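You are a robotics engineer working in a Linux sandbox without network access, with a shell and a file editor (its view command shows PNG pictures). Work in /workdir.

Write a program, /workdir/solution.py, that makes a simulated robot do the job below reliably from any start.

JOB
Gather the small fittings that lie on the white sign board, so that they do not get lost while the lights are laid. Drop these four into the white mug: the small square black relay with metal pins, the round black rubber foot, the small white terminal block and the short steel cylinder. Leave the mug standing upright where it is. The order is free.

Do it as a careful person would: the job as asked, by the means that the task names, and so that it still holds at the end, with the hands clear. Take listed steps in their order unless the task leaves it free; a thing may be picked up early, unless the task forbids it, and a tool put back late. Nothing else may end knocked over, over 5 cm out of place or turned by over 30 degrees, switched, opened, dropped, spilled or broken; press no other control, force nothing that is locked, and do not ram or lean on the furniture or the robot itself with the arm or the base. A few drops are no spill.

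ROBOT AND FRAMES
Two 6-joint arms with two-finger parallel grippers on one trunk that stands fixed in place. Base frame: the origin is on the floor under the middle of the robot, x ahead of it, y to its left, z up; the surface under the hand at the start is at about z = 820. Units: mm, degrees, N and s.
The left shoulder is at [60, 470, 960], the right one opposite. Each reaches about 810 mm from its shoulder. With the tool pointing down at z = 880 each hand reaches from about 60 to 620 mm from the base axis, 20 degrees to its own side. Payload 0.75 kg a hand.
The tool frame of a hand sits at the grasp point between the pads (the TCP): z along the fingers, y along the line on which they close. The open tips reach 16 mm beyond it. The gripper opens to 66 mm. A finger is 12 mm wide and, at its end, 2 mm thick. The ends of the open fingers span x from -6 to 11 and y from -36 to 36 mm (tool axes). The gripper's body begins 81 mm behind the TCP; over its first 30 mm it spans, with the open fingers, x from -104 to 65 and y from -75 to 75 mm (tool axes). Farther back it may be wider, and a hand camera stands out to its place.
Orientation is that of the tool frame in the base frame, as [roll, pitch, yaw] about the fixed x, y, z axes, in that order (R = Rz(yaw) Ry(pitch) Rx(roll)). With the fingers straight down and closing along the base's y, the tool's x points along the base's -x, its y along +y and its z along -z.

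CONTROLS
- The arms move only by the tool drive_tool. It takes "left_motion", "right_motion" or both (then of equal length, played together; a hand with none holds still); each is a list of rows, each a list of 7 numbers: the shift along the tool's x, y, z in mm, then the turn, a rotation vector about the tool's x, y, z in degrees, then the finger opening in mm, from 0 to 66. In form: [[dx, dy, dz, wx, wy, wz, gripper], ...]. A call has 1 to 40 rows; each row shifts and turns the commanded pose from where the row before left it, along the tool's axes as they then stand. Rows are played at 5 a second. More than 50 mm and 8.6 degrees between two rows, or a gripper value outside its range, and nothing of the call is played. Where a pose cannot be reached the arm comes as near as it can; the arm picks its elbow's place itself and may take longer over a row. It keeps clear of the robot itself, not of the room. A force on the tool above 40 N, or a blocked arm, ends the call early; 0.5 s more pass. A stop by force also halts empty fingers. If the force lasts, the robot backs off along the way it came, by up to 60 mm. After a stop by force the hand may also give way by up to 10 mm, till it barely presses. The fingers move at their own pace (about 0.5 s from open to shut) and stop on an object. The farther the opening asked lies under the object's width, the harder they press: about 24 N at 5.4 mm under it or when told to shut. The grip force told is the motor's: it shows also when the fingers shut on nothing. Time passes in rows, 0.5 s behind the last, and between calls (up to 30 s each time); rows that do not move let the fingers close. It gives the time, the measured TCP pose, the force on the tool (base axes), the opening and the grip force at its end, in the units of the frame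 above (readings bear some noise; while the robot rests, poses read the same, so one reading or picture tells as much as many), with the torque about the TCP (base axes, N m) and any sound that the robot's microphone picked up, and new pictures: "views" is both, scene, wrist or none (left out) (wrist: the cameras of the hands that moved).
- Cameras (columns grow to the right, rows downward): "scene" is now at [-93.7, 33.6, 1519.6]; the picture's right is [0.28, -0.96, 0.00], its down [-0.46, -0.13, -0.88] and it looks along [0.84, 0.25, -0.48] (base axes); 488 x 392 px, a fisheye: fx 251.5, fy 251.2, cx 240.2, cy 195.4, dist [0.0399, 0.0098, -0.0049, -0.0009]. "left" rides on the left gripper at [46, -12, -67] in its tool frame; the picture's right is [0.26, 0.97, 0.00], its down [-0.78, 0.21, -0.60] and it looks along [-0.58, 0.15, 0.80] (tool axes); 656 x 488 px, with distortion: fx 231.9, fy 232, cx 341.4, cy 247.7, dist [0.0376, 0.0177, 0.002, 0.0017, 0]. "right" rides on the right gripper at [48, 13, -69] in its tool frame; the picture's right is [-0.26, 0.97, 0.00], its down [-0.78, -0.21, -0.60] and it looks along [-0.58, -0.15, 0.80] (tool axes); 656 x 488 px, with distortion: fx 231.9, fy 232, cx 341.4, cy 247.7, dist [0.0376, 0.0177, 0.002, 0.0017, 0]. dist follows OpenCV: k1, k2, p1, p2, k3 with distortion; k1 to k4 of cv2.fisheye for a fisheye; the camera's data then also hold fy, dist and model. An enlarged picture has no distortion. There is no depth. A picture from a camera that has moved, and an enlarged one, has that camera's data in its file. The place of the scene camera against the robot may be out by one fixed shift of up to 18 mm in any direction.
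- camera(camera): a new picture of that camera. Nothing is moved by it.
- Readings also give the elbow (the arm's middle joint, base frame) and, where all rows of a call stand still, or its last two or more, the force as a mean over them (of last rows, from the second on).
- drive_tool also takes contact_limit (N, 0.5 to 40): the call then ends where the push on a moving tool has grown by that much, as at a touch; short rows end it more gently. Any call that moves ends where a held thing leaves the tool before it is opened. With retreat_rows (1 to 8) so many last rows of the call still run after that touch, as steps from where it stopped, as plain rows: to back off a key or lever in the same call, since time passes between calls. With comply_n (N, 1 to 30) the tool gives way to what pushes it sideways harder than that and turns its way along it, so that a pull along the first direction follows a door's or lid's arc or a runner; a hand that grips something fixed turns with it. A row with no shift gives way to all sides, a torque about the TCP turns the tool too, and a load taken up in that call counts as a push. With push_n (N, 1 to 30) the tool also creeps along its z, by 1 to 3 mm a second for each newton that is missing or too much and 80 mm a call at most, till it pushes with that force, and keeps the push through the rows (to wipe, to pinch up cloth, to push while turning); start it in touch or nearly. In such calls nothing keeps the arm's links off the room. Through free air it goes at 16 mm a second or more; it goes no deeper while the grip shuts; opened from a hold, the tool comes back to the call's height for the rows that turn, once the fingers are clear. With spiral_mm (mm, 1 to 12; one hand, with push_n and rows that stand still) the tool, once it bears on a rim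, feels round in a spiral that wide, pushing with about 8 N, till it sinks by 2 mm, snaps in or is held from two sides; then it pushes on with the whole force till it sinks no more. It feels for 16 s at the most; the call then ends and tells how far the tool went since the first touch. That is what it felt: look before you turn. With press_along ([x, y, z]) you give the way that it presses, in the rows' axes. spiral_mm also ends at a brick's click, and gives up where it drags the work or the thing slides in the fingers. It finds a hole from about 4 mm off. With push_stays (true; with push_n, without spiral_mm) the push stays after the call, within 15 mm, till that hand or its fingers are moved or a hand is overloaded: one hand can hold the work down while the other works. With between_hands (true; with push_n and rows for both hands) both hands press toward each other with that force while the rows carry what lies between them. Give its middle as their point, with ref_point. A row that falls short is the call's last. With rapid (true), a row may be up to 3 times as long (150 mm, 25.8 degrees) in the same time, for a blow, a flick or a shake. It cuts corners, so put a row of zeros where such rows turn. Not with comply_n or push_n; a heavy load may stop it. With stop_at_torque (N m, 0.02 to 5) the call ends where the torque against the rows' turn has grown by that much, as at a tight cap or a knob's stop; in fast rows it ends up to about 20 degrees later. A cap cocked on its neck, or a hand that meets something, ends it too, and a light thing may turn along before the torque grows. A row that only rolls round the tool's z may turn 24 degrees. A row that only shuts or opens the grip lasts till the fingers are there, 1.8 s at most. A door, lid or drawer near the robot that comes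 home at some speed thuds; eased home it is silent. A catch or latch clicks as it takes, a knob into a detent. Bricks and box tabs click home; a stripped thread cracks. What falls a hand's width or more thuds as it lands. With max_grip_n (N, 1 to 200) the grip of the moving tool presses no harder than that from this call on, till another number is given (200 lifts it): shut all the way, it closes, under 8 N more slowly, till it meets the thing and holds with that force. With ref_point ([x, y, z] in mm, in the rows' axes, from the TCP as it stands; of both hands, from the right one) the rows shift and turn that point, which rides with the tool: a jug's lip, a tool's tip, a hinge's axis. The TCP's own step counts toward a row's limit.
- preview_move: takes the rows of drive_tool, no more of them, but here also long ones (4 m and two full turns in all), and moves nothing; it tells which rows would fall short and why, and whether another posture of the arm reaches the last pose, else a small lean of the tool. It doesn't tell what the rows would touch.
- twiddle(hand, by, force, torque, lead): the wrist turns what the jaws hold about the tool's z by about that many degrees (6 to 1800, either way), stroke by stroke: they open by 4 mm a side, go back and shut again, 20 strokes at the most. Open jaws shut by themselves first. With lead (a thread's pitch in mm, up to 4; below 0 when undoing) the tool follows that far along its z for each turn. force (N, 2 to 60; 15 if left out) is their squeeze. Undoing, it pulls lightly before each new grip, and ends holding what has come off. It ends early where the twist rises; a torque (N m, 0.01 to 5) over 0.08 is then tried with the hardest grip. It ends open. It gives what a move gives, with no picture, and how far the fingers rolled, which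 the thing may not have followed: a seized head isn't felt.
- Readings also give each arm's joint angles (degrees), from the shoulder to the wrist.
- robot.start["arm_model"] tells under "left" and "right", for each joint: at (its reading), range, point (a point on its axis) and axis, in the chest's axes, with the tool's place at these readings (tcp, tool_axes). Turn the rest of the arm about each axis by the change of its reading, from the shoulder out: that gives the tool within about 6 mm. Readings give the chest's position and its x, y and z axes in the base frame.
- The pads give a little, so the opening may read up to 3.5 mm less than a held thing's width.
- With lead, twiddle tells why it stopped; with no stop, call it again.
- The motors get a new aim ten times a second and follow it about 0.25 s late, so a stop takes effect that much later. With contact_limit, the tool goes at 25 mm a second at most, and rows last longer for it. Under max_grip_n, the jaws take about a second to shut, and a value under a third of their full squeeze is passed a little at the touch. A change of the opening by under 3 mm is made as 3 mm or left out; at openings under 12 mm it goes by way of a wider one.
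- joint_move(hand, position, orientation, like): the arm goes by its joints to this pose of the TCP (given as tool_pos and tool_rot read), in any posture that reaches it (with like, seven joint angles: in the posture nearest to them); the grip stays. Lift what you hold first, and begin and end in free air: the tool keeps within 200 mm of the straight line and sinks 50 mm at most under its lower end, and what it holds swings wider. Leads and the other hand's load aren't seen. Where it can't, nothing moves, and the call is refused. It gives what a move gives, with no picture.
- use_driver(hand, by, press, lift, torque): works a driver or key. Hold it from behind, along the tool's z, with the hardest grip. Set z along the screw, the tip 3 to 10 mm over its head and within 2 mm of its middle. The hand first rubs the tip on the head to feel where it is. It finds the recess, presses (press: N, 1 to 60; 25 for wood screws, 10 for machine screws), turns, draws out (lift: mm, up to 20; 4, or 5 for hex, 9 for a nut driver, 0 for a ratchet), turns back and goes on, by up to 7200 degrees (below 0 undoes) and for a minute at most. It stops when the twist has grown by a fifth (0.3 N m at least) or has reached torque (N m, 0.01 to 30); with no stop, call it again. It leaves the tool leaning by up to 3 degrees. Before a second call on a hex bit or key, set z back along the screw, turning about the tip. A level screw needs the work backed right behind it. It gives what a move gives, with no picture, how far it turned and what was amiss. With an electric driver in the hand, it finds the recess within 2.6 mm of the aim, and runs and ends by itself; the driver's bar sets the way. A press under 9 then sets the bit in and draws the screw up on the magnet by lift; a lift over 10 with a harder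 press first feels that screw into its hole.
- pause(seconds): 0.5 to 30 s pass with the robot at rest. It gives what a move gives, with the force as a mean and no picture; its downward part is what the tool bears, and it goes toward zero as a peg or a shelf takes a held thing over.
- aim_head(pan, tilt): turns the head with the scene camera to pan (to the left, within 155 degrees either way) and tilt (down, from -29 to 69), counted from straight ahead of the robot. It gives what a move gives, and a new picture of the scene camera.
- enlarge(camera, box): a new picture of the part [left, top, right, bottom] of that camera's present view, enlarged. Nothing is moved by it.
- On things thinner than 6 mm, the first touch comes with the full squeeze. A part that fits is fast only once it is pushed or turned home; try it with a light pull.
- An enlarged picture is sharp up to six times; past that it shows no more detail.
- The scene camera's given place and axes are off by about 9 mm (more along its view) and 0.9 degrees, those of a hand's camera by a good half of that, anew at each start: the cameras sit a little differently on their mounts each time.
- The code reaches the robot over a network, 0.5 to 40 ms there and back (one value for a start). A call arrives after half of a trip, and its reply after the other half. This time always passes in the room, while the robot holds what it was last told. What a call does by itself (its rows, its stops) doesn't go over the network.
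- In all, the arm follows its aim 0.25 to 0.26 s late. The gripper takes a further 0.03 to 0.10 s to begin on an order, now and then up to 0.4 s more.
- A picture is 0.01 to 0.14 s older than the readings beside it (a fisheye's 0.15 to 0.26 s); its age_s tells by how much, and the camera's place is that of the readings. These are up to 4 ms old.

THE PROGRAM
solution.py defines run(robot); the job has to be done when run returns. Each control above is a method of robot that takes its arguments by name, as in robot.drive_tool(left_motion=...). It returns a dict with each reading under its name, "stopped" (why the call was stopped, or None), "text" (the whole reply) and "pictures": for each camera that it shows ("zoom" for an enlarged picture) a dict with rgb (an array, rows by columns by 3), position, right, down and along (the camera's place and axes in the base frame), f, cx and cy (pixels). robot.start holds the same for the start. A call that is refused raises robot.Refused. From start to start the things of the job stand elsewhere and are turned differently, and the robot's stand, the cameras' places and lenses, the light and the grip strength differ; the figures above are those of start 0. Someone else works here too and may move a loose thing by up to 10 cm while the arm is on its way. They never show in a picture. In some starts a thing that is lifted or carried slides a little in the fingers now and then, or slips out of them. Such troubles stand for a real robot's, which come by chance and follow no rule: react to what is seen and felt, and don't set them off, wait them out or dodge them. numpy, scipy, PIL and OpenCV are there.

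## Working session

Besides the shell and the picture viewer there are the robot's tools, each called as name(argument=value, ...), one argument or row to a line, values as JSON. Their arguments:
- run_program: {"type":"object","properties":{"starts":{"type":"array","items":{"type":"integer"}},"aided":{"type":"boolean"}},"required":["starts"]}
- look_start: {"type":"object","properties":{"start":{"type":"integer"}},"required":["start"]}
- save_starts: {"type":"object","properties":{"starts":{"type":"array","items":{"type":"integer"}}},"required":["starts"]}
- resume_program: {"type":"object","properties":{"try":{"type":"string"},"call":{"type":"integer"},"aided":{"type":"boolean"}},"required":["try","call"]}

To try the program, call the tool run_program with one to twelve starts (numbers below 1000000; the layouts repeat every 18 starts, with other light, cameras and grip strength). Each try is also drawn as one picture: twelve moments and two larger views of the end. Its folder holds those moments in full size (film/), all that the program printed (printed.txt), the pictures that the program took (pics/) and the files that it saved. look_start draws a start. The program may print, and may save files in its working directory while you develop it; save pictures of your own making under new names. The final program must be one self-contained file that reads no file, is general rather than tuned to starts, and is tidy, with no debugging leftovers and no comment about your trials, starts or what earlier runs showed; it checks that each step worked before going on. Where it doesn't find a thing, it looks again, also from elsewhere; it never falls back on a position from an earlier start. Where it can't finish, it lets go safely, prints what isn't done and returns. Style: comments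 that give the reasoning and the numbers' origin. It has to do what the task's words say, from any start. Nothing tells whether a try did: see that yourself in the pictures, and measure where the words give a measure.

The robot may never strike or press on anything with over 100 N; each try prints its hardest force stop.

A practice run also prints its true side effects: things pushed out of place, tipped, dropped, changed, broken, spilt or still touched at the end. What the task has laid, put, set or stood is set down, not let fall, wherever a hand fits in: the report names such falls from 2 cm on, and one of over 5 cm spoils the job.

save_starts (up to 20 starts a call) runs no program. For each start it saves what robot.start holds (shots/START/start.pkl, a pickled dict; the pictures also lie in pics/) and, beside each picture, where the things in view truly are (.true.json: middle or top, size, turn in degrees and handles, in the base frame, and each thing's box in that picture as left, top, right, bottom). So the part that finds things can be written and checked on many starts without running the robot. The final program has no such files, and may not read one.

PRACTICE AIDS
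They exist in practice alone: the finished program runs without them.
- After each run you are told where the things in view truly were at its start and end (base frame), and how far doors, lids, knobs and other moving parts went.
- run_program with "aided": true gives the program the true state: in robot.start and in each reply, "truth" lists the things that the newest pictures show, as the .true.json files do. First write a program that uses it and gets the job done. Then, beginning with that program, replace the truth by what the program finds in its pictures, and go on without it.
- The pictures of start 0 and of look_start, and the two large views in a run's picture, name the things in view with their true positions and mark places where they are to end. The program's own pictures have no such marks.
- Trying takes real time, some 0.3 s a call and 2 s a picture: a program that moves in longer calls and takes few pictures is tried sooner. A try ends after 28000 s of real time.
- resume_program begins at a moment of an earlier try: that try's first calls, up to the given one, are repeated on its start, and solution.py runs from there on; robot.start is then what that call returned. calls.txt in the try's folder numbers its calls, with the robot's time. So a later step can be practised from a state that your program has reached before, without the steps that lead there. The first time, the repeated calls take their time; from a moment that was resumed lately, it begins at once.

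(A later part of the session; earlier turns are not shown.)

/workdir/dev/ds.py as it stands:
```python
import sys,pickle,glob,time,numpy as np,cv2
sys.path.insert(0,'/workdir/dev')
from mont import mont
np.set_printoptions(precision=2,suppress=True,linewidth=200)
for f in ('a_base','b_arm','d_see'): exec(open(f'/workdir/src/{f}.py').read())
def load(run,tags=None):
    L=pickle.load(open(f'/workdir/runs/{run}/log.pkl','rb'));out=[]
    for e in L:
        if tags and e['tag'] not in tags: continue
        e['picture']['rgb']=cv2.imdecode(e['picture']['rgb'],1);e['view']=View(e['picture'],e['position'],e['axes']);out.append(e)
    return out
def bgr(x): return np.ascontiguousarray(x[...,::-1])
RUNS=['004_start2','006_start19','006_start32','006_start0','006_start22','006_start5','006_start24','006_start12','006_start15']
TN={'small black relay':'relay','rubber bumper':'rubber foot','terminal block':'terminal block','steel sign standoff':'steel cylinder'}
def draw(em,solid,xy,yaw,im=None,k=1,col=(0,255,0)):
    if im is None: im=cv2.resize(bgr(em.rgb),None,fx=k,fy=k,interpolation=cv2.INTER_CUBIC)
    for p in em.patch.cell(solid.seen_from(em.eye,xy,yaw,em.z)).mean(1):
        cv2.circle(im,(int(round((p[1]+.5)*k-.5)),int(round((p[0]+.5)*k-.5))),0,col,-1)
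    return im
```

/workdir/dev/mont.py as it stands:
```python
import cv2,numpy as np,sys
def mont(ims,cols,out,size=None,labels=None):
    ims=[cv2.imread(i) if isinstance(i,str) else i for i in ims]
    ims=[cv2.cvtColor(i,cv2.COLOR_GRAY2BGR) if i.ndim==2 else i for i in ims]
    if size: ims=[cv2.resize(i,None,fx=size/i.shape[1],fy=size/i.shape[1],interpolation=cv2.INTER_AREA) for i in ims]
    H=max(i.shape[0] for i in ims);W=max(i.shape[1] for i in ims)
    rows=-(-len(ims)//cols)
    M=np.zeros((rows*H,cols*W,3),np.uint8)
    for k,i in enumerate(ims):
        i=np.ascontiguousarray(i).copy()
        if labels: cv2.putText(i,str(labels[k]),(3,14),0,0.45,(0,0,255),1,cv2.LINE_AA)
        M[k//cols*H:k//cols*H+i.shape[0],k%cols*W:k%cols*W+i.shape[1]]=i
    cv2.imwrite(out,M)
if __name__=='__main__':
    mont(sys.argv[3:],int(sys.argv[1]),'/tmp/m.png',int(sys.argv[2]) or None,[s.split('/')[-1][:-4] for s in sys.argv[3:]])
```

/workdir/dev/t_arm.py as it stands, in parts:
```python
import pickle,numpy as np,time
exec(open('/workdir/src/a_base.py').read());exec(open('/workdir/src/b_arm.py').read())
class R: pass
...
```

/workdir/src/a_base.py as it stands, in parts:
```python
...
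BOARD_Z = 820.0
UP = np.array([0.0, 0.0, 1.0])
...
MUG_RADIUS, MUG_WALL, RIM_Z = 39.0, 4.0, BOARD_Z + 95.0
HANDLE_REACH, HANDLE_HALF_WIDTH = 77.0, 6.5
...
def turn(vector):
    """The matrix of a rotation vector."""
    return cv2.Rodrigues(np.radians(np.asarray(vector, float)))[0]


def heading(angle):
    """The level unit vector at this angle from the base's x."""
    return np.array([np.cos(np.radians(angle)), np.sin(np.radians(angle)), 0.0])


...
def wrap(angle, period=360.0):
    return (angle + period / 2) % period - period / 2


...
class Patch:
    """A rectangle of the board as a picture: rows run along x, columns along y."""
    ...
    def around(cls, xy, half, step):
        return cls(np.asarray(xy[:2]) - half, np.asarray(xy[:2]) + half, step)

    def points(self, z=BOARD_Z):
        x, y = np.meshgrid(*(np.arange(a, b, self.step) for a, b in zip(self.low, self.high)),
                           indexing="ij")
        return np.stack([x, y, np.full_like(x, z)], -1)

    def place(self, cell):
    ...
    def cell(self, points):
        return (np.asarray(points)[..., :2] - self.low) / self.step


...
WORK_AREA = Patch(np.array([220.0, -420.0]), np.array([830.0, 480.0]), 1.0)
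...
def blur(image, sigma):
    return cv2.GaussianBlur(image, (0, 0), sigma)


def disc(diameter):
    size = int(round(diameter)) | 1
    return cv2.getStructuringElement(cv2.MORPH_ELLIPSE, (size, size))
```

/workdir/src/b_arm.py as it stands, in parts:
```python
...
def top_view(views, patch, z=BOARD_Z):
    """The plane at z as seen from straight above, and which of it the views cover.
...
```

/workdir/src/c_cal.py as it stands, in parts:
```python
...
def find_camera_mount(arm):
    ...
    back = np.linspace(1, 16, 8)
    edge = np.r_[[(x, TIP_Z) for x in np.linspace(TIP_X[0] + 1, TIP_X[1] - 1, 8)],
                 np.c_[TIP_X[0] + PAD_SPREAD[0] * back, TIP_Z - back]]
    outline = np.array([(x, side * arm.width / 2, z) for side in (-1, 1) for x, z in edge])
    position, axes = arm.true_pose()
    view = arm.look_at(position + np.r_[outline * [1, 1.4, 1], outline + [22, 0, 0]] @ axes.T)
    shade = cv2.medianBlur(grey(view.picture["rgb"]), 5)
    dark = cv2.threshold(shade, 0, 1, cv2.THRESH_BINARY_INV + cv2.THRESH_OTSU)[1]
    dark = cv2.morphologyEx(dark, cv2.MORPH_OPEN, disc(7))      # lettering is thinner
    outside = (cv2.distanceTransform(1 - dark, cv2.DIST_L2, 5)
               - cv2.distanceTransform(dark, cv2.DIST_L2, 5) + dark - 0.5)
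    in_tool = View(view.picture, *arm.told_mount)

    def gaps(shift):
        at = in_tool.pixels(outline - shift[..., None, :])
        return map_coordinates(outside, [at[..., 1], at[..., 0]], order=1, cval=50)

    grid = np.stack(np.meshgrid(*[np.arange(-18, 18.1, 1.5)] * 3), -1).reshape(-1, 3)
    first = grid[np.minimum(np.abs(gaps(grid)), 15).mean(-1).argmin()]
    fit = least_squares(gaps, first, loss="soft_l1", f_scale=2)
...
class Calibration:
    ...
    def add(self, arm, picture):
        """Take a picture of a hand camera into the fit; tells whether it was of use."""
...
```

View /tmp/m.png

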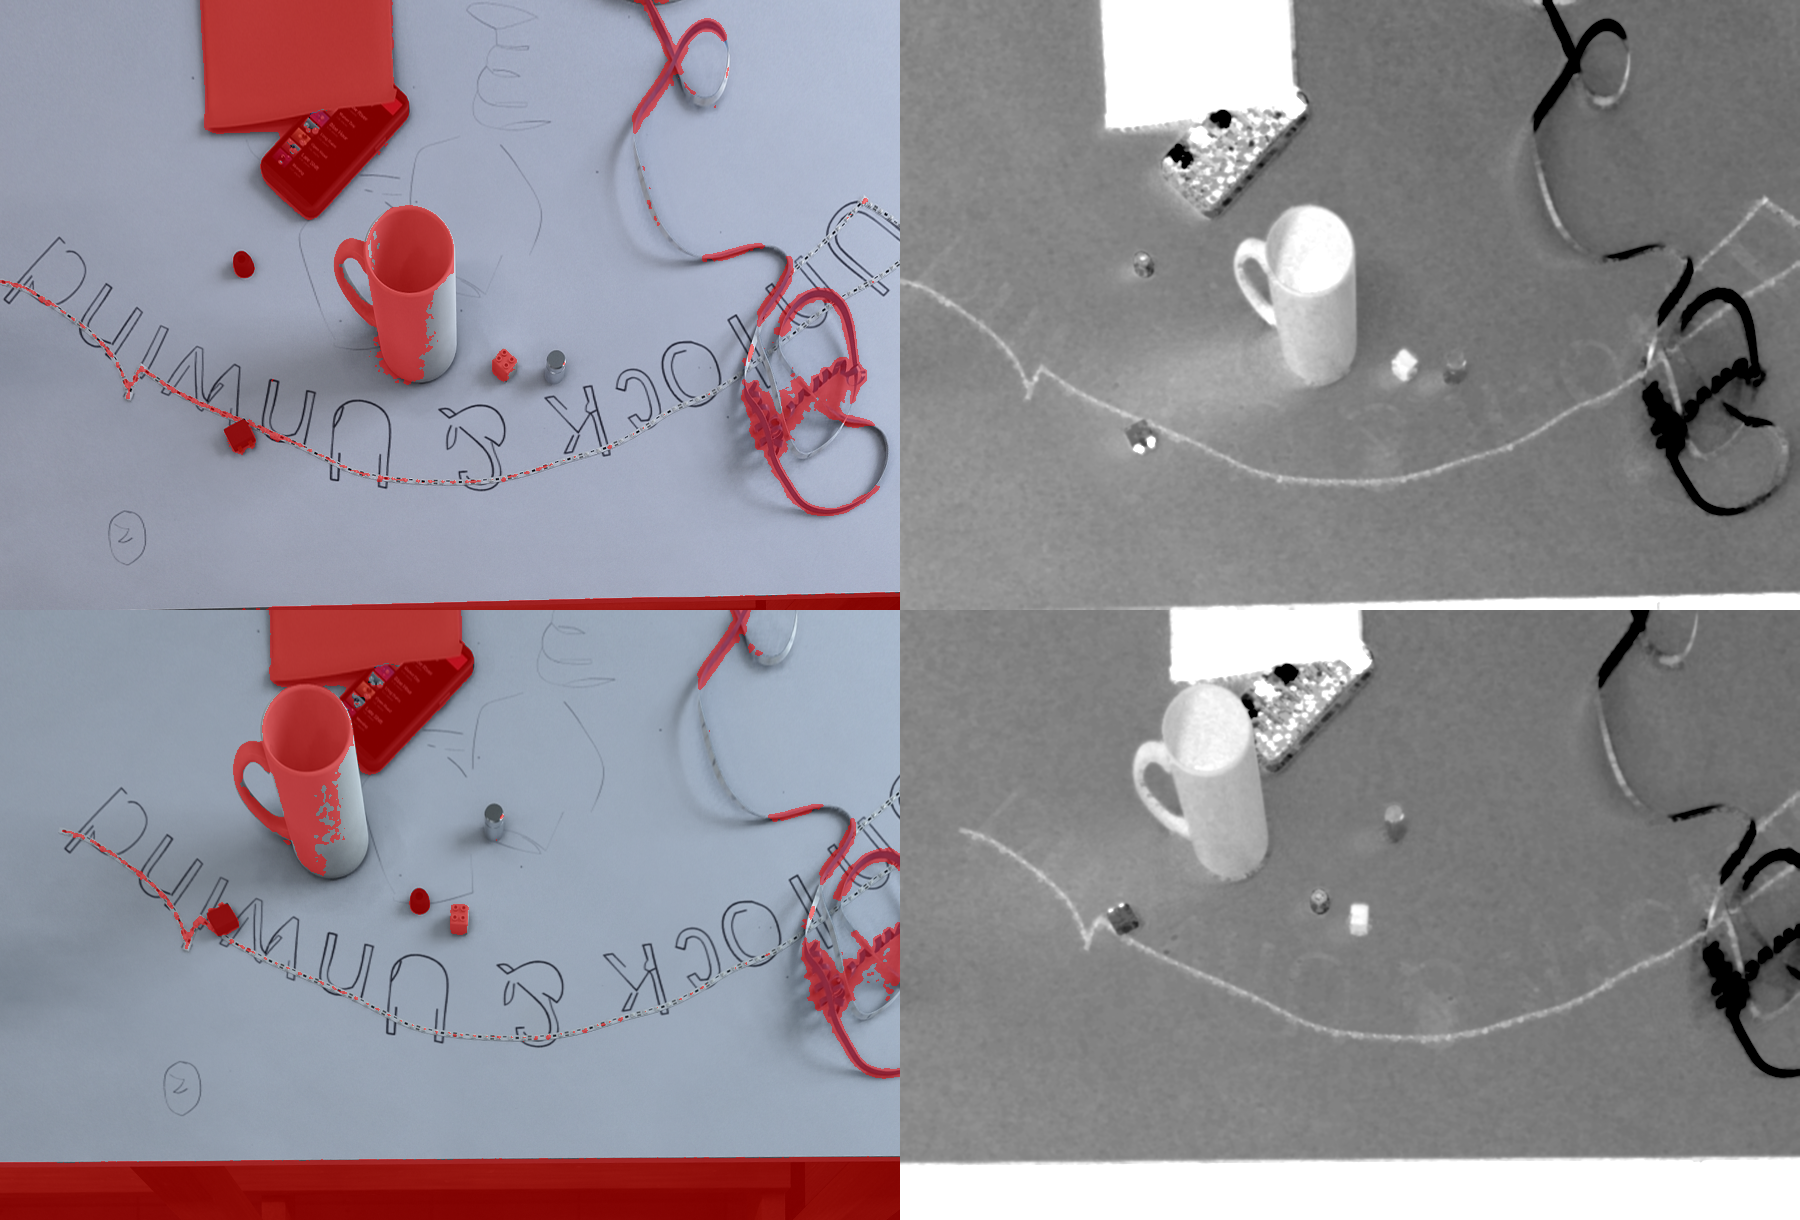

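```bash
cd /workdir; cat > src/d_see.py <<'E'
# ------------------------------------------------------------------ shapes

class Solid:
    """A surface stretched over rings of corners, kept as 1 mm pieces of its edges."""

    def __init__(self, rings):
        onward = np.roll(rings, -1, 1)
        faces = np.cross(onward[1:] - rings[:-1], rings[1:] - onward[:-1])
        faces /= np.linalg.norm(faces, axis=-1, keepdims=True)

        def per_edge(*pairs):
            return np.concatenate([np.stack(pair, -2).reshape(-1, 2, 3) for pair in pairs])

        # Edges run round the rings and from ring to ring; each lies between two faces.
        ends = per_edge((rings[1:-1], onward[1:-1]), (rings[:-1], rings[1:]))
        normals = per_edge((faces[:-1], faces[1:]), (np.roll(faces, 1, 1), faces))
        flatness = np.sum(normals[:, 0] * normals[:, 1], -1)
        counts = np.ceil(np.linalg.norm(ends[:, 1] - ends[:, 0], axis=1)).astype(int)
        counts[flatness > 0.9999] = 0
        cuts = [np.linspace(*pair, count + 1) for pair, count in zip(ends, counts)]
        self.pieces = np.concatenate([np.stack([cut[:-1], cut[1:]], 1) for cut in cuts])
        self.normals = np.repeat(normals, counts, 0)
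        self.sharp = np.repeat(flatness < 0.5, counts)      # bent by over 60 degrees

    def seen_from(self, eye, xy, yaw, z):
        """The outline and the sharp edges in sight, cast from the eye onto the plane at z."""
        spin = turn(UP * yaw).T
        way = self.pieces @ spin + np.r_[xy, BOARD_Z] - eye
        facing = (np.sum((self.normals @ spin) * way, -1) < 0).sum(1)
        way = way[(facing == 1) | (facing == 2) & self.sharp]
        return eye[:2] + way[..., :2] * (z - eye[2]) / way[..., 2:]

    def distances(self, eye, xy, yaw, z, patch):
        """How far each cell of a patch at z lies outside the outline; negative within it."""
        cells = patch.cell(self.seen_from(eye, xy, yaw, z)).reshape(-1, 2)
        outline = cv2.convexHull(cells[:, ::-1].round().astype(np.int32))
        mask = cv2.fillConvexPoly(np.zeros(patch.shape, np.uint8), outline, 1)
        return signed_distance(mask) * patch.step


def lathe(profile, corners=24):
    """The rings of a round thing, from (radius, height) pairs."""
    circle = np.array([heading(angle) for angle in np.arange(corners) * 360 / corners])
    return np.array([circle * radius + UP * z for radius, z in profile])


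def cuboid(x, y, z):
    square = np.array([[1, 1, 0], [-1, 1, 0], [-1, -1, 0], [1, -1, 0]]) * [x / 2, y / 2, 0]
    return np.array([square * 0, square, square + UP * z, square * 0 + UP * z])


def bent_bar(path, half_width, half_thickness):
    """The rings of an oval bar along (x, height) pairs."""
    path = np.insert(np.array(path, float), 1, 0, axis=1)
    outward = np.cross(np.gradient(path, axis=0), [0, 1, 0])
    outward /= np.linalg.norm(outward, axis=1, keepdims=True)
    oval = lathe([(1, 0)], 12) * [half_thickness, half_width, 0]
    return path[:, None] + oval[..., :1] * outward[:, None] + oval * [0, 1, 0]


class Shape(Solid):
    """A fitting in one of the ways in which it can rest on the board."""

    def __init__(self, rings, tipped_by=(0, 0, 0)):
        rings = rings @ turn(tipped_by).T
        low, high = rings.min((0, 1)), rings.max((0, 1))
        super().__init__(rings - np.r_[(low + high)[:2] / 2, low[2]])
        self.size = high - low
        self.height = self.size[2]
        self.radius = np.linalg.norm(self.pieces[..., :2], axis=-1).max()
        self.is_round = self.radius < self.size[:2].max() / 2 + 0.5
        self.yaws = [0.0] if self.is_round else np.arange(0, 180, 7.5)


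@dataclass
class Kind:
    """What one of the four fittings looks like."""
    shapes: list        # the usual way of resting first, then those after a fall
    shade: tuple        # least and most, against the board round it (see `tones`)
    warmth: tuple
    least_score: float  # between what the fitting's edges reach and what clutter does

    def has_colour(self, contrast):
        low, high = np.transpose([self.shade, self.warmth])
        return ((contrast > low) & (contrast < high)).all(-1)


def box_shapes(x, y, z):
    return [Shape(cuboid(x, y, z)), Shape(cuboid(x, z, y)), Shape(cuboid(z, y, x))]


# Sizes and colours as the cameras measure them.  The black parts send back a
# quarter of the board's light or less, the block is cream beside the bluish
# board, and the steel mirrors the board and the room.
FOOT = lathe([(0, 0), (9.7, 0), (9.5, 4), (7.5, 9), (0, 9)])
CYLINDER = lathe([(0, 0), (9.3, 0), (9.3, 18.5), (0, 18.5)])
KINDS = {
    "relay": Kind(box_shapes(18.5, 23.5, 9), (-2.6, -0.9), (-0.2, 0.15), 0.55),
    "rubber foot": Kind([Shape(FOOT), Shape(FOOT, (180, 0, 0)), Shape(FOOT, (0, 90, 0))],
                        (-3.0, -1.2), (-0.2, 0.2), 0.66),
    "terminal block": Kind(box_shapes(19.5, 16.5, 12), (-0.8, 0.3), (0.065, 0.2), 0.5),
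    "steel cylinder": Kind([Shape(CYLINDER), Shape(CYLINDER, (0, 90, 0))],
                           (-1.2, 0.45), (-0.06, 0.065), 0.46),
}
MID_Z = BOARD_Z + 8.0   # about half a fitting's height: here it shows at its own place

# The lip is rounded, so its edges show 1.5 below the top.
MUG_LIP = Solid(lathe([(MUG_RADIUS - inward, RIM_Z - BOARD_Z - down) for inward, down in
                       ((0, 2.5), (0, 1.5), (MUG_WALL, 1.5), (MUG_WALL, 2.5))], 48))
MUG_BODY = Solid(lathe([(0, 0), (MUG_RADIUS, 0), (MUG_RADIUS, RIM_Z - BOARD_Z), (0, RIM_Z - BOARD_Z)]))
MUG_HANDLE = Solid(bent_bar([(39, 12), (51, 18), (62, 28), (70, 42), (72, 58), (67, 72), (58, 80),
                             (48, 81), (39, 76)], HANDLE_HALF_WIDTH, 4))


# -------------------------------------------------------------- perception

def tones(rgb):
    """Shade and warmth: the logarithms of brightness and of red over blue.

    Their differences within a picture depend on neither exposure nor colour cast.
    """
    level = np.log(rgb.astype(np.float32) + 8)
    return np.dstack([level.mean(-1), level[..., 0] - level[..., 2]])


def without_lettering(rgb, step):
    """The pen's strokes are dark and under 4 mm wide."""
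    return cv2.morphologyEx(rgb, cv2.MORPH_CLOSE, disc(4.5 / step))


class EdgeMap:
    """The edges that the views of one camera show on a patch of a level plane.

    An edge's direction is kept as a unit vector at twice its angle, so that it
    doesn't matter which side is the darker, and random texture sums to nothing.
    """

    def __init__(self, views, patch, z):
        self.eye, self.patch, self.z = views[0].position, patch, z
        self.rgb, self.inside = top_view(views, patch, z)
        sigma = max(1.0, 0.7 / patch.step)
        down, across = np.gradient(blur(tones(self.rgb) * np.float32([1, 2]), sigma), patch.step, axis=(0, 1))
        # A slope of 3 % a millimetre counts half; soft shadows and grain stay under it.
        slope = ((down + 1j * across) ** 2).sum(-1) / ((down ** 2 + across ** 2).sum(-1) + 0.03 ** 2)
        slope *= -1.0 * cv2.erode(self.inside.astype(np.uint8), disc(4 * sigma + 2))
        self.field = np.dstack([slope.real, slope.imag]).astype(np.float32)

    def fit(self, solid, xy, yaw, search):
        """The share of a solid's edges that show at its best place within `search` of xy, and that place."""
        cells = self.patch.cell(solid.seen_from(self.eye, xy, yaw, self.z))
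        run = (cells[:, 1] - cells[:, 0]) @ [1, 1j]
        weight = run ** 2 / (np.abs(run) + 1e-9) / np.abs(run).sum()
        at = cells.mean(1).round().astype(int)
        low, high, reach = at.min(0), at.max(0) + 1, int(search / self.patch.step)
        stencil = np.zeros((*(high - low), 2), np.float32)
        np.add.at(stencil, tuple((at - low).T), np.c_[weight.real, weight.imag])
        rows, cols = (np.clip(np.arange(a - reach, b + reach), 0, n - 1)
                      for a, b, n in zip(low, high, self.patch.shape))
        scores = cv2.matchTemplate(self.field[rows[:, None], cols], stencil, cv2.TM_CCORR)
        best = np.array(np.unravel_index(scores.argmax(), scores.shape))
        return float(scores.max()), xy + (best - reach) * self.patch.step


@dataclass
class Part:
    """A fitting as it was seen on the board."""
    name: str
    shape: Shape
    xy: np.ndarray
    yaw: float
    margin: float       # of its score over the least for its kind


def fit_part(edges, name, xy, search):
    """The way of resting, place and yaw that explain the edges near xy best, or None."""
    kind, parts = KINDS[name], []
    plain = tones(without_lettering(edges.rgb, edges.patch.step))
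    for shape in kind.shapes:
        (score, place), yaw = max(((edges.fit(shape, xy, yaw, search), yaw) for yaw in shape.yaws),
                                  key=lambda result: result[0][0])
        outside = shape.distances(edges.eye, place, yaw, edges.z, edges.patch)
        inner, ring = outside < -1.5, (outside > 2) & (outside < 7) & edges.inside
        if not (inner.any() and ring.any()):
            continue
        board = np.median(plain[ring], 0)
        if kind.has_colour(np.median(tones(edges.rgb)[inner], 0) - board):
            # A corner of something larger, or a gap in a tangle, has no plain board round it.
            foreign = (np.abs(plain[ring] - board) > [0.8, 0.08]).any(1).mean()
            unusual = 0.06 * (shape is not kind.shapes[0])
            parts.append(Part(name, shape, place, yaw, score - 0.6 * foreign - unusual - kind.least_score))
    return max(parts, key=lambda part: part.margin, default=None)


def find_parts(views, mug):
    """Everything in the views of one camera that passes for a fitting, the best last."""
    rgb, inside = top_view(views, WORK_AREA, MID_Z)
    # A 7 mm median drops the lettering, a 51 mm median the fittings as well.
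    contrast = tones(cv2.medianBlur(rgb, 7)) - tones(cv2.medianBlur(rgb, 51))
    strength = np.minimum(np.hypot(contrast[..., 0], 3 * contrast[..., 1]), 0.4) * inside
    blob = blur(strength, 5) - blur(strength, 16)       # a fitting gives 0.13 to 0.25
    peaks = (blob == cv2.dilate(blob, disc(19))) & (blob > 0.07) & ~mug.hides(views[0].position, MID_Z)
    parts = []
    for row, col in np.argwhere(peaks):
        xy = WORK_AREA.place([row, col])
        near = contrast[max(0, row - 8):row + 9, max(0, col - 8):col + 9]
        edges = EdgeMap(views, Patch.around(xy, 45, 0.5), MID_Z)
        fits = [fit_part(edges, name, xy, 15) for name, kind in KINDS.items() if kind.has_colour(near).any()]
        parts += sorted((fit for fit in fits if fit and fit.margin > 0), key=lambda fit: fit.margin)[-1:]
    return sorted(parts, key=lambda part: part.margin)


def find_lip(views, xy, search):
    """Where the mug's axis is, if its lip shows within `search` of xy."""
    edges = EdgeMap(views, Patch.around(xy, search + MUG_RADIUS + 10, 1.0), RIM_Z)
    score, place = edges.fit(MUG_LIP, xy, 0, search)
    return place if score > 0.4 else None       # a lip in full sight gives 0.8


class Mug:
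    """Where the mug stands, and which ways its handle may point."""

    YAWS = np.arange(0, 360, 5.0)

    def __init__(self, xy):
        self.xy = xy
        self.votes = np.zeros(len(self.YAWS))

    def study_handle(self, views):
        edges = EdgeMap(views, Patch.around(self.xy, 150, 1.0), BOARD_Z + 60)
        self.votes += [edges.fit(MUG_HANDLE, self.xy, yaw, 3)[0] for yaw in self.YAWS]

    @property
    def handle_yaws(self):
        """A clear view gives the right yaw about 0.6, so one such view's lead rules a yaw out."""
        return self.YAWS[self.votes > self.votes.max() - 0.6]

    def hides(self, eye, z):
        """The cells of the work area at z that the mug covers, as seen from the eye."""
        yaw = self.YAWS[self.votes.argmax()]
        return np.minimum(*(solid.distances(eye, self.xy, yaw, z, WORK_AREA)
                            for solid in (MUG_BODY, MUG_HANDLE))) < 3


def map_clearance(views, mug, parts):
    """How far each cell of the work area is from the light strip, the phone and other clutter."""
    rgb, inside = top_view(views, WORK_AREA)
    plain = tones(without_lettering(rgb, WORK_AREA.step))
    shade, warmth = cv2.split(blur(plain - np.median(plain[inside], 0), 1))
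    # The white strip, 5 mm wide, is only about 0.04 warmer than the board beside it.
    strip = cv2.morphologyEx(warmth, cv2.MORPH_TOPHAT, disc(13)) > 0.026
    clutter = strip | (np.abs(warmth) > 0.07) | (shade < -0.8) | ~inside
    eye = views[0].position
    clutter &= ~mug.hides(eye, BOARD_Z)
    for part in parts:
        clutter &= part.shape.distances(eye, part.xy, part.yaw, BOARD_Z, WORK_AREA) > 3
    return signed_distance(cv2.morphologyEx(clutter.astype(np.uint8), cv2.MORPH_OPEN, disc(3))) * WORK_AREA.step

E
python3 - <<'E'
import re
p='/workdir/src/a_base.py';s=open(p).read()
s=s.replace('''    def points(self, z=BOARD_Z):
        x, y = np.meshgrid(*(np.arange(a, b, self.step) for a, b in zip(self.low, self.high)),
                           indexing="ij")
        return np.stack([x, y, np.full_like(x, z)], -1)
''','''    @property
    def shape(self):
        return tuple(np.round((self.high - self.low) / self.step).astype(int))

    def points(self, z=BOARD_Z):
        return np.insert(self.place(np.moveaxis(np.indices(self.shape), 0, -1)), 2, z, axis=2)
''')
s=s.rstrip('\n')+'''


def signed_distance(mask):
    """Pixels from the border of a mask of zeros and ones; negative within it."""
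    return (cv2.distanceTransform(1 - mask, cv2.DIST_L2, 5)
            - cv2.distanceTransform(mask, cv2.DIST_L2, 5) + mask - 0.5)


'''
open(p,'w').write(s)
p='/workdir/src/c_cal.py';s=open(p).read()
s=s.replace('''    dark = cv2.morphologyEx(dark, cv2.MORPH_OPEN, disc(7))      # lettering is thinner
    outside = (cv2.distanceTransform(1 - dark, cv2.DIST_L2, 5)
               - cv2.distanceTransform(dark, cv2.DIST_L2, 5) + dark - 0.5)
''','''    outside = signed_distance(cv2.morphologyEx(dark, cv2.MORPH_OPEN, disc(7)))  # lettering is thinner
''')
open(p,'w').write(s)
E
cat > /tmp/t8.py <<'E'
import sys; sys.path.insert(0,'/workdir/dev')
from ds import *
ims=[]
for run in RUNS[int(sys.argv[1])::2]:
    E=load(run);T=E[0]['truth'];views=[e['view'] for e in E if e['tag']=='survey']
    t0=time.time()
    mug=Mug(find_lip(views,(WORK_AREA.low+WORK_AREA.high)/2,450));mug.study_handle(views)
    for e in E:
        if e['tag']=='cal': mug.study_handle([e['view']])
    t1=time.time()
    def rep(P,T):
        return ' '.join(f"{p.name[:5]}{KINDS[p.name].shapes.index(p.shape)}:{p.margin:.2f}"+('' if any(TN[n]==p.name and n in T and np.linalg.norm(p.xy-T[n]['centre'][:2])<20 for n in TN) else f'FP{p.xy.round()}') for p in P)
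    P=find_parts(views,mug);t2=time.time()
    print(run,wrap(mug.handle_yaws-T['mug']['yaw']),rep(P,T),f'{t1-t0:.1f}s {t2-t1:.1f}s')
    cl=map_clearance(views,mug,P);im=bgr(top_view(views,WORK_AREA)[0]);im[cl<0]=im[cl<0]*.5+np.array([0,0,127]);cv2.imwrite(f'/tmp/cl_{run}.png',im[::-1,::-1])
    v2=[e for e in E if e['tag']=='survey2']
    if v2: print('    end:',rep(find_parts([e['view'] for e in v2],mug),v2[-1]['truth']))
    print('    cal:',' | '.join(rep(find_parts([e['view']],mug),T) for e in E if e['tag']=='cal'))
E
export OMP_NUM_THREADS=1; time (python3 /tmp/t8.py 0 >/tmp/o0 & python3 /tmp/t8.py 1 >/tmp/o1; wait); cat /tmp/o0 /tmp/o1; python3 dev/mont.py 3 600 /tmp/cl_006_start{0,5,15,22,24,32}.png
```

```text
Still running in the background as job /tmp/bash_jobs.1000/356ff9274069 (pid 2386).
```

View /tmp/m.png

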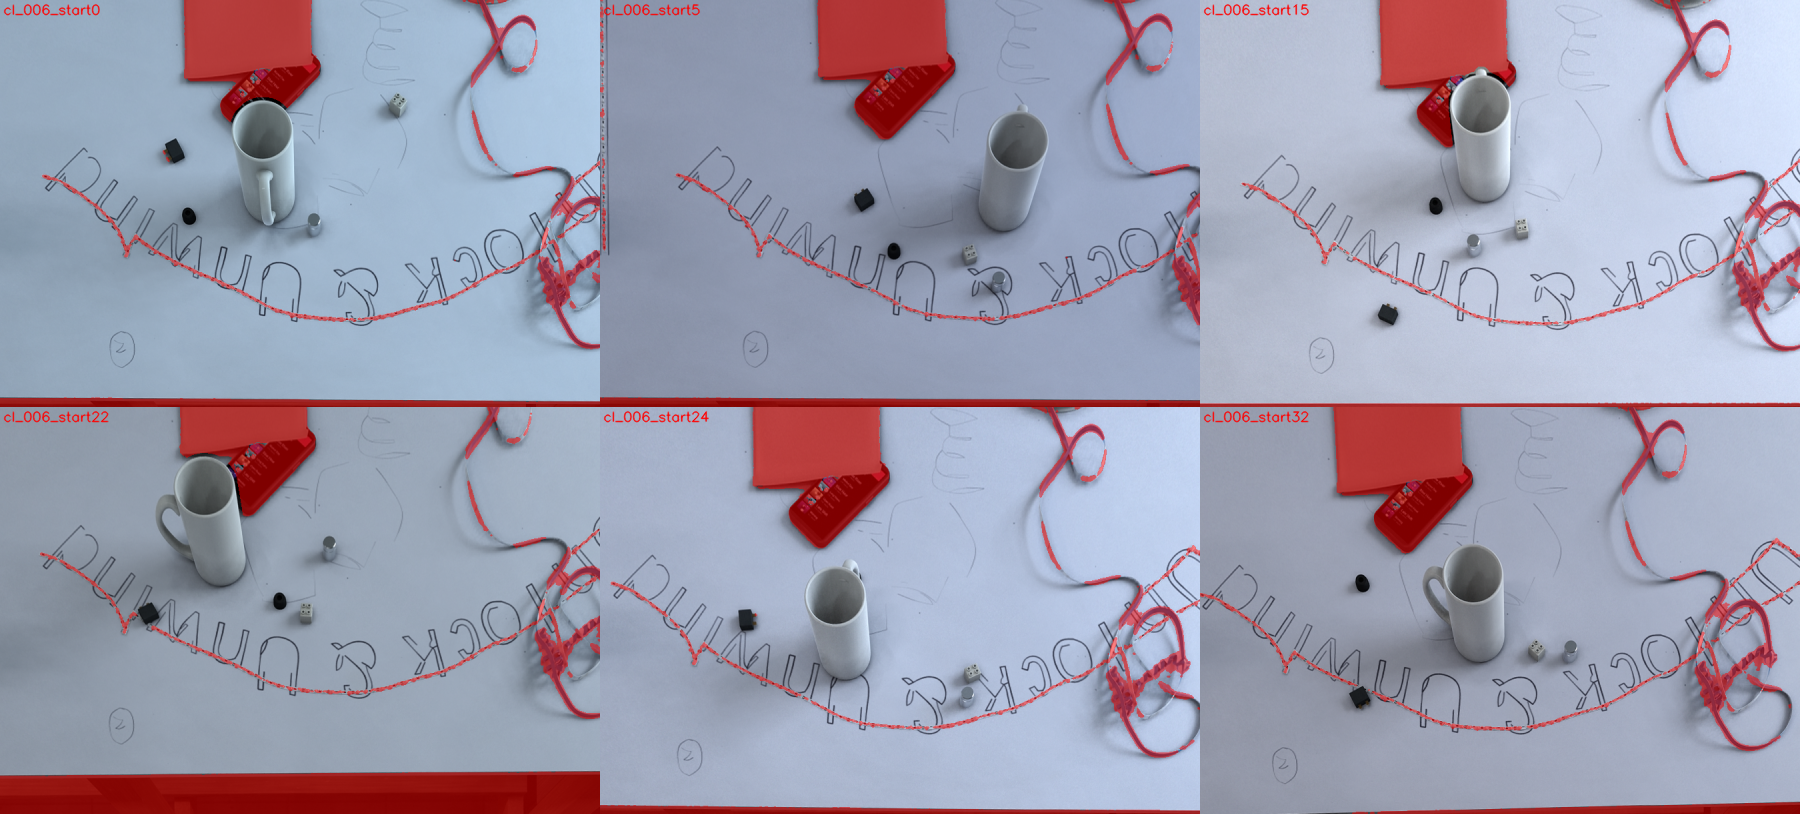

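```bash
J=/tmp/bash_jobs.1000/356ff9274069; cat $J/rc 2>/dev/null; cat $J/stdout $J/stderr; ps aux | grep t8.py | head; ls -la /tmp/o0 /tmp/o1 /tmp/cl_*
```

```text
0
004_start2 [1.] termi0:0.17 steel0:0.17 steel0:0.18 rubbe0:0.27 5.4s 19.4s
    cal: steel1:0.00FP[ 468. -201.] steel1:0.03FP[ 422. -261.] relay0:0.19 steel0:0.21 steel0:0.26 | steel1:0.04FP[ 759. -429.] termi0:0.14 steel0:0.15 rubbe0:0.20 steel0:0.24 | termi0:0.17 steel0:0.19 steel0:0.25 | relay0:0.14 steel0:0.17 rubbe0:0.27 | termi0:0.17 steel1:0.18 relay0:0.21 rubbe0:0.24 steel0:0.25 relay0:0.26 | steel1:0.01FP[358.  -9.] steel1:0.01FP[ 452. -264.] steel1:0.03FP[488. 310.] termi0:0.10 relay0:0.12 relay0:0.13 steel0:0.14 steel0:0.18 | termi0:0.13 steel0:0.22 steel0:0.28 | steel1:0.07FP[580. 466.] relay0:0.10 steel0:0.20 steel0:0.21 termi0:0.24 | termi0:0.05 relay0:0.05 relay0:0.07 steel1:0.10FP[217. 443.] steel0:0.29 steel0:0.31 | steel1:0.00FP[ 808. -126.] termi0:0.20 steel0:0.21 steel0:0.23
006_start32 [-1.  4.] relay0:0.14 termi0:0.19 steel0:0.23 rubbe0:0.24 steel0:0.24 2.7s 10.2s
    end: relay0:0.20 rubbe0:0.26
    cal: relay0:0.09 termi0:0.12 rubbe0:0.21 steel0:0.29 steel0:0.29 | steel1:0.00FP[ 747. -430.] steel1:0.04FP[ 664. -341.] relay0:0.09 termi0:0.18 | termi0:0.20 steel0:0.25 | relay0:0.20 rubbe0:0.26 | relay0:0.11 termi0:0.25 steel0:0.27 steel0:0.30 | steel1:0.02FP[374.  40.] termi0:0.06 steel0:0.25 steel0:0.29 | termi0:0.11 steel0:0.19 | steel1:0.10FP[561. 379.] relay0:0.15 termi0:0.21 steel0:0.21 | steel1:0.02FP[842. 216.] termi0:0.03 termi0:0.04 relay0:0.07 relay0:0.10 steel0:0.26 steel0:0.30 | relay0:0.13 termi0:0.14 steel0:0.22
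006_start22 [-3.  2.] steel0:0.13 steel0:0.15 relay0:0.22 termi0:0.23 rubbe0:0.25 4.0s 17.0s
    end: steel0:0.16 steel0:0.17
    cal: relay0:0.03 relay0:0.05 steel1:0.05FP[844. 231.] termi0:0.15 rubbe0:0.23 steel0:0.27 steel0:0.27 | steel0:0.00FP[658. 266.] relay0:0.04 steel1:0.07FP[ 790. -431.] steel0:0.12 termi0:0.20 steel0:0.21 rubbe0:0.22 | steel1:0.03FP[ 648. -427.] steel0:0.11 termi0:0.13 steel0:0.22 rubbe0:0.29 | termi0:0.16 relay0:0.19 rubbe0:0.26 steel0:0.31 steel0:0.34 | termi0:0.14 steel0:0.17 steel0:0.21 relay0:0.23 rubbe0:0.26 | steel1:0.04FP[638. 494.] steel1:0.04FP[611. 439.] steel1:0.05FP[595. 409.] steel0:0.07 rubbe2:0.19 | termi0:0.07 steel0:0.17 rubbe2:0.20 steel0:0.22 | steel1:0.09FP[557. 354.] termi0:0.12 steel0:0.16 rubbe2:0.18 steel0:0.20 | steel1:0.01FP[815. 208.] relay0:0.02 relay0:0.04 steel1:0.09FP[221. 408.] rubbe2:0.13 steel1:0.19FP[214. 436.] steel0:0.24 steel0:0.24 | termi0:0.01 relay0:0.04 relay0:0.07 rubbe2:0.18 steel0:0.20 steel0:0.23
006_start24 [-4.  1.] termi0:0.15 relay0:0.16 steel0:0.24 4.4s 10.4s
    end: 
    cal: steel1:0.01FP[ 498. -320.] steel1:0.01FP[ 430. -171.] steel1:0.05FP[ 551. -433.] rubbe0:0.14 | steel1:0.04FP[ 782. -433.] relay0:0.09 | termi0:0.21 | termi0:0.16 steel0:0.16 steel0:0.18 relay0:0.26 rubbe0:0.28 | steel0:0.06FP[649. 141.] relay0:0.16 termi0:0.17 steel0:0.26 steel0:0.28 | steel1:0.01FP[476. 323.] termi0:0.10 rubbe2:0.16 steel0:0.21 | termi0:0.08 steel0:0.13 rubbe2:0.20 | steel1:0.03FP[413. 140.] rubbe2:0.20 | steel1:0.01FP[814. 210.] termi0:0.07 rubbe2:0.15 steel0:0.22 steel0:0.26 | rubbe2:0.16 termi0:0.17 steel0:0.20
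006_start15 [  0.   5. -10.  -5.] rubbe0:0.19 relay0:0.20 termi0:0.22 steel0:0.25 steel0:0.25 3.7s 9.5s
    end: termi2:0.15
    cal: steel1:0.01FP[ 454. -323.] termi0:0.09 steel0:0.12 rubbe0:0.16 relay0:0.18 | steel1:0.01FP[ 668. -391.] steel1:0.01FP[ 680. -433.] steel0:0.09 rubbe2:0.15 relay0:0.17 | steel1:0.03FP[ 556. -407.] termi0:0.12 steel0:0.13 rubbe1:0.20 | steel0:0.01 relay0:0.13 steel0:0.14FP[478.  18.] rubbe0:0.21 | steel0:0.01 termi0:0.11 relay0:0.24 | steel1:0.02FP[496. 212.] steel0:0.05 steel0:0.06 termi0:0.08 rubbe2:0.17 | steel1:0.03FP[ 486. -363.] termi0:0.13 relay0:0.14 rubbe0:0.17 steel0:0.18 | rubbe2:0.15 termi0:0.18 steel0:0.31 steel0:0.33 | steel1:0.01FP[825. 188.] relay0:0.05 relay0:0.07 rubbe0:0.16 steel0:0.19 steel0:0.21 | termi0:0.14 rubbe0:0.15 steel0:0.29 steel0:0.30
006_start19 [-1.] relay0:0.16 steel0:0.17 steel0:0.17 termi0:0.20 rubbe0:0.27 4.6s 13.5s
    end: steel0:0.20 steel0:0.20 rubbe0:0.22
    cal: steel1:0.00FP[ 525. -394.] rubbe2:0.14 relay0:0.17 | steel1:0.00FP[698. 156.] steel1:0.00FP[818. 428.] steel1:0.01FP[698. 156.] steel1:0.06FP[ 720. -376.] relay0:0.08 | steel1:0.06 relay0:0.16 rubbe0:0.20 steel0:0.28 | relay0:0.10 steel1:0.15FP[ 556. -159.] rubbe0:0.19 | steel1:0.06 relay0:0.17 steel0:0.29 | steel1:0.00FP[584. 488.] steel1:0.02FP[494. 299.] steel0:0.03FP[332. -38.] termi0:0.06 rubbe0:0.13 steel0:0.18 | steel1:0.00FP[600. 358.] rubbe0:0.16 steel0:0.19 | relay0:0.06 rubbe0:0.14 termi0:0.17 | steel0:0.10FP[ 434. -270.] rubbe0:0.11 steel1:0.18FP[214. 450.] termi0:0.21 steel0:0.22 | relay0:0.07 steel0:0.08 rubbe0:0.14
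006_start0 [-1.] relay0:0.12 termi0:0.17 steel0:0.20 steel0:0.20 rubbe0:0.28 2.9s 9.3s
    end: termi0:0.21 termi0:0.21
    cal: termi0:0.07 relay0:0.10 rubbe0:0.24 steel0:0.25 | steel1:0.00FP[756. 478.] steel1:0.05FP[730. 458.] termi0:0.06 termi0:0.07 rubbe0:0.13 steel0:0.14 steel0:0.18 | steel0:0.04 termi0:0.06 | termi0:0.11 relay0:0.15 rubbe1:0.25 | rubbe2:0.00FP[ 263. -300.] rubbe2:0.01FP[ 324. -378.] rubbe0:0.08 termi0:0.12 termi0:0.14 steel0:0.20 | termi0:0.03 steel1:0.05FP[569. 482.] steel0:0.07 | termi0:0.01 relay0:0.03 relay0:0.05 steel0:0.20 steel0:0.22 | steel1:0.04FP[529. 298.] steel1:0.06FP[584. 456.] termi0:0.11 steel0:0.14 | steel1:0.04FP[822. 172.] steel0:0.07 steel0:0.14 | steel0:0.10 rubbe0:0.21
006_start5 [-6. -1.  4.] steel0:0.10 steel0:0.13 termi0:0.18 relay0:0.19 rubbe0:0.27 4.0s 11.8s
    end: relay0:0.18
    cal: termi0:0.11 relay0:0.18 rubbe0:0.23 | steel1:0.00FP[420.  46.] termi0:0.13 relay0:0.16 rubbe1:0.18 | steel1:0.01FP[ 501. -289.] steel0:0.08 steel1:0.10FP[ 548. -406.] relay0:0.14 termi0:0.17 rubbe1:0.24 | termi0:0.12 relay0:0.12 steel0:0.15 rubbe0:0.24 | termi0:0.11 relay0:0.15 steel0:0.18 rubbe0:0.22 steel0:0.23 | steel1:0.00FP[498. 234.] steel1:0.03FP[496. 186.] steel1:0.04FP[538. 318.] steel1:0.05FP[565. 372.] steel1:0.05FP[610. 468.] steel1:0.06FP[592. 432.] termi0:0.08 steel0:0.16 relay0:0.21 | steel0:0.11 termi0:0.12 rubbe0:0.20 relay0:0.25 | steel1:0.01FP[588. 410.] steel1:0.06FP[608. 464.] steel1:0.07FP[561. 338.] termi0:0.08 rubbe0:0.22 relay0:0.26 | termi0:0.02 steel1:0.03FP[ 415. -215.] steel0:0.05 steel0:0.05FP[ 440. -272.] steel0:0.10 relay0:0.17 relay0:0.19 rubbe0:0.21 | steel0:0.12 termi0:0.20 rubbe0:0.20 relay0:0.24
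006_start12 [-4.  1.] steel0:0.17 relay0:0.20 termi0:0.22 rubbe0:0.24 4.3s 13.6s
    end: 
    cal: steel1:0.03FP[840. 213.] steel1:0.05FP[ 564. -372.] relay0:0.12 | steel1:0.02FP[ 702. -386.] steel0:0.03 steel1:0.06FP[ 746. -428.] termi0:0.13 relay0:0.19 | relay0:0.04 | steel0:0.09 relay0:0.20 rubbe0:0.24 | steel0:0.02 relay0:0.07 rubbe0:0.21 | steel1:0.03FP[662. 480.] steel1:0.04FP[469. 147.] termi0:0.06 rubbe0:0.15 | termi0:0.18 | steel1:0.04FP[538. 364.] rubbe0:0.13 termi0:0.26 | termi0:0.10 rubbe0:0.12 rubbe0:0.13 steel0:0.17 | steel0:0.05 steel0:0.09 rubbe0:0.15 relay0:0.20 termi0:0.24

real	11m47.395s
user	21m15.238s
sys	0m4.402s
agent     2425  0.0  0.0   4320  2660 ?        S    14:48   0:00 grep t8.py
-rw-r--r-- 1 agent agent 693174 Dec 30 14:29 /tmp/cl_004_start2.png
-rw-r--r-- 1 agent agent 652309 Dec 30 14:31 /tmp/cl_006_start0.png
-rw-r--r-- 1 agent agent 597183 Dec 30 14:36 /tmp/cl_006_start12.png
-rw-r--r-- 1 agent agent 778411 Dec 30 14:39 /tmp/cl_006_start15.png
-rw-r--r-- 1 agent agent 628761 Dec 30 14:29 /tmp/cl_006_start19.png
-rw-r--r-- 1 agent agent 643909 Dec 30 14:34 /tmp/cl_006_start22.png
-rw-r--r-- 1 agent agent 770632 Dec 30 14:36 /tmp/cl_006_start24.png
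-rw-r--r-- 1 agent agent 732078 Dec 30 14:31 /tmp/cl_006_start32.png
-rw-r--r-- 1 agent agent 663940 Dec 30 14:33 /tmp/cl_006_start5.png
-rw-r--r-- 1 agent agent   3887 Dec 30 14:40 /tmp/o0
-rw-r--r-- 1 agent agent   3073 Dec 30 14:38 /tmp/o1
```

```bash
cd /workdir; python3 dev/mont.py 3 600 /tmp/cl_006_start{0,5,15,22,24,32}.png; ls -la /tmp/m.png; wc -l src/*.py
```

```text
-rw-r--r-- 1 agent agent 1874578 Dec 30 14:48 /tmp/m.png
  191 src/a_base.py
  253 src/b_arm.py
  153 src/c_cal.py
  257 src/d_see.py
  128 src/e_plan.py
  982 total
```

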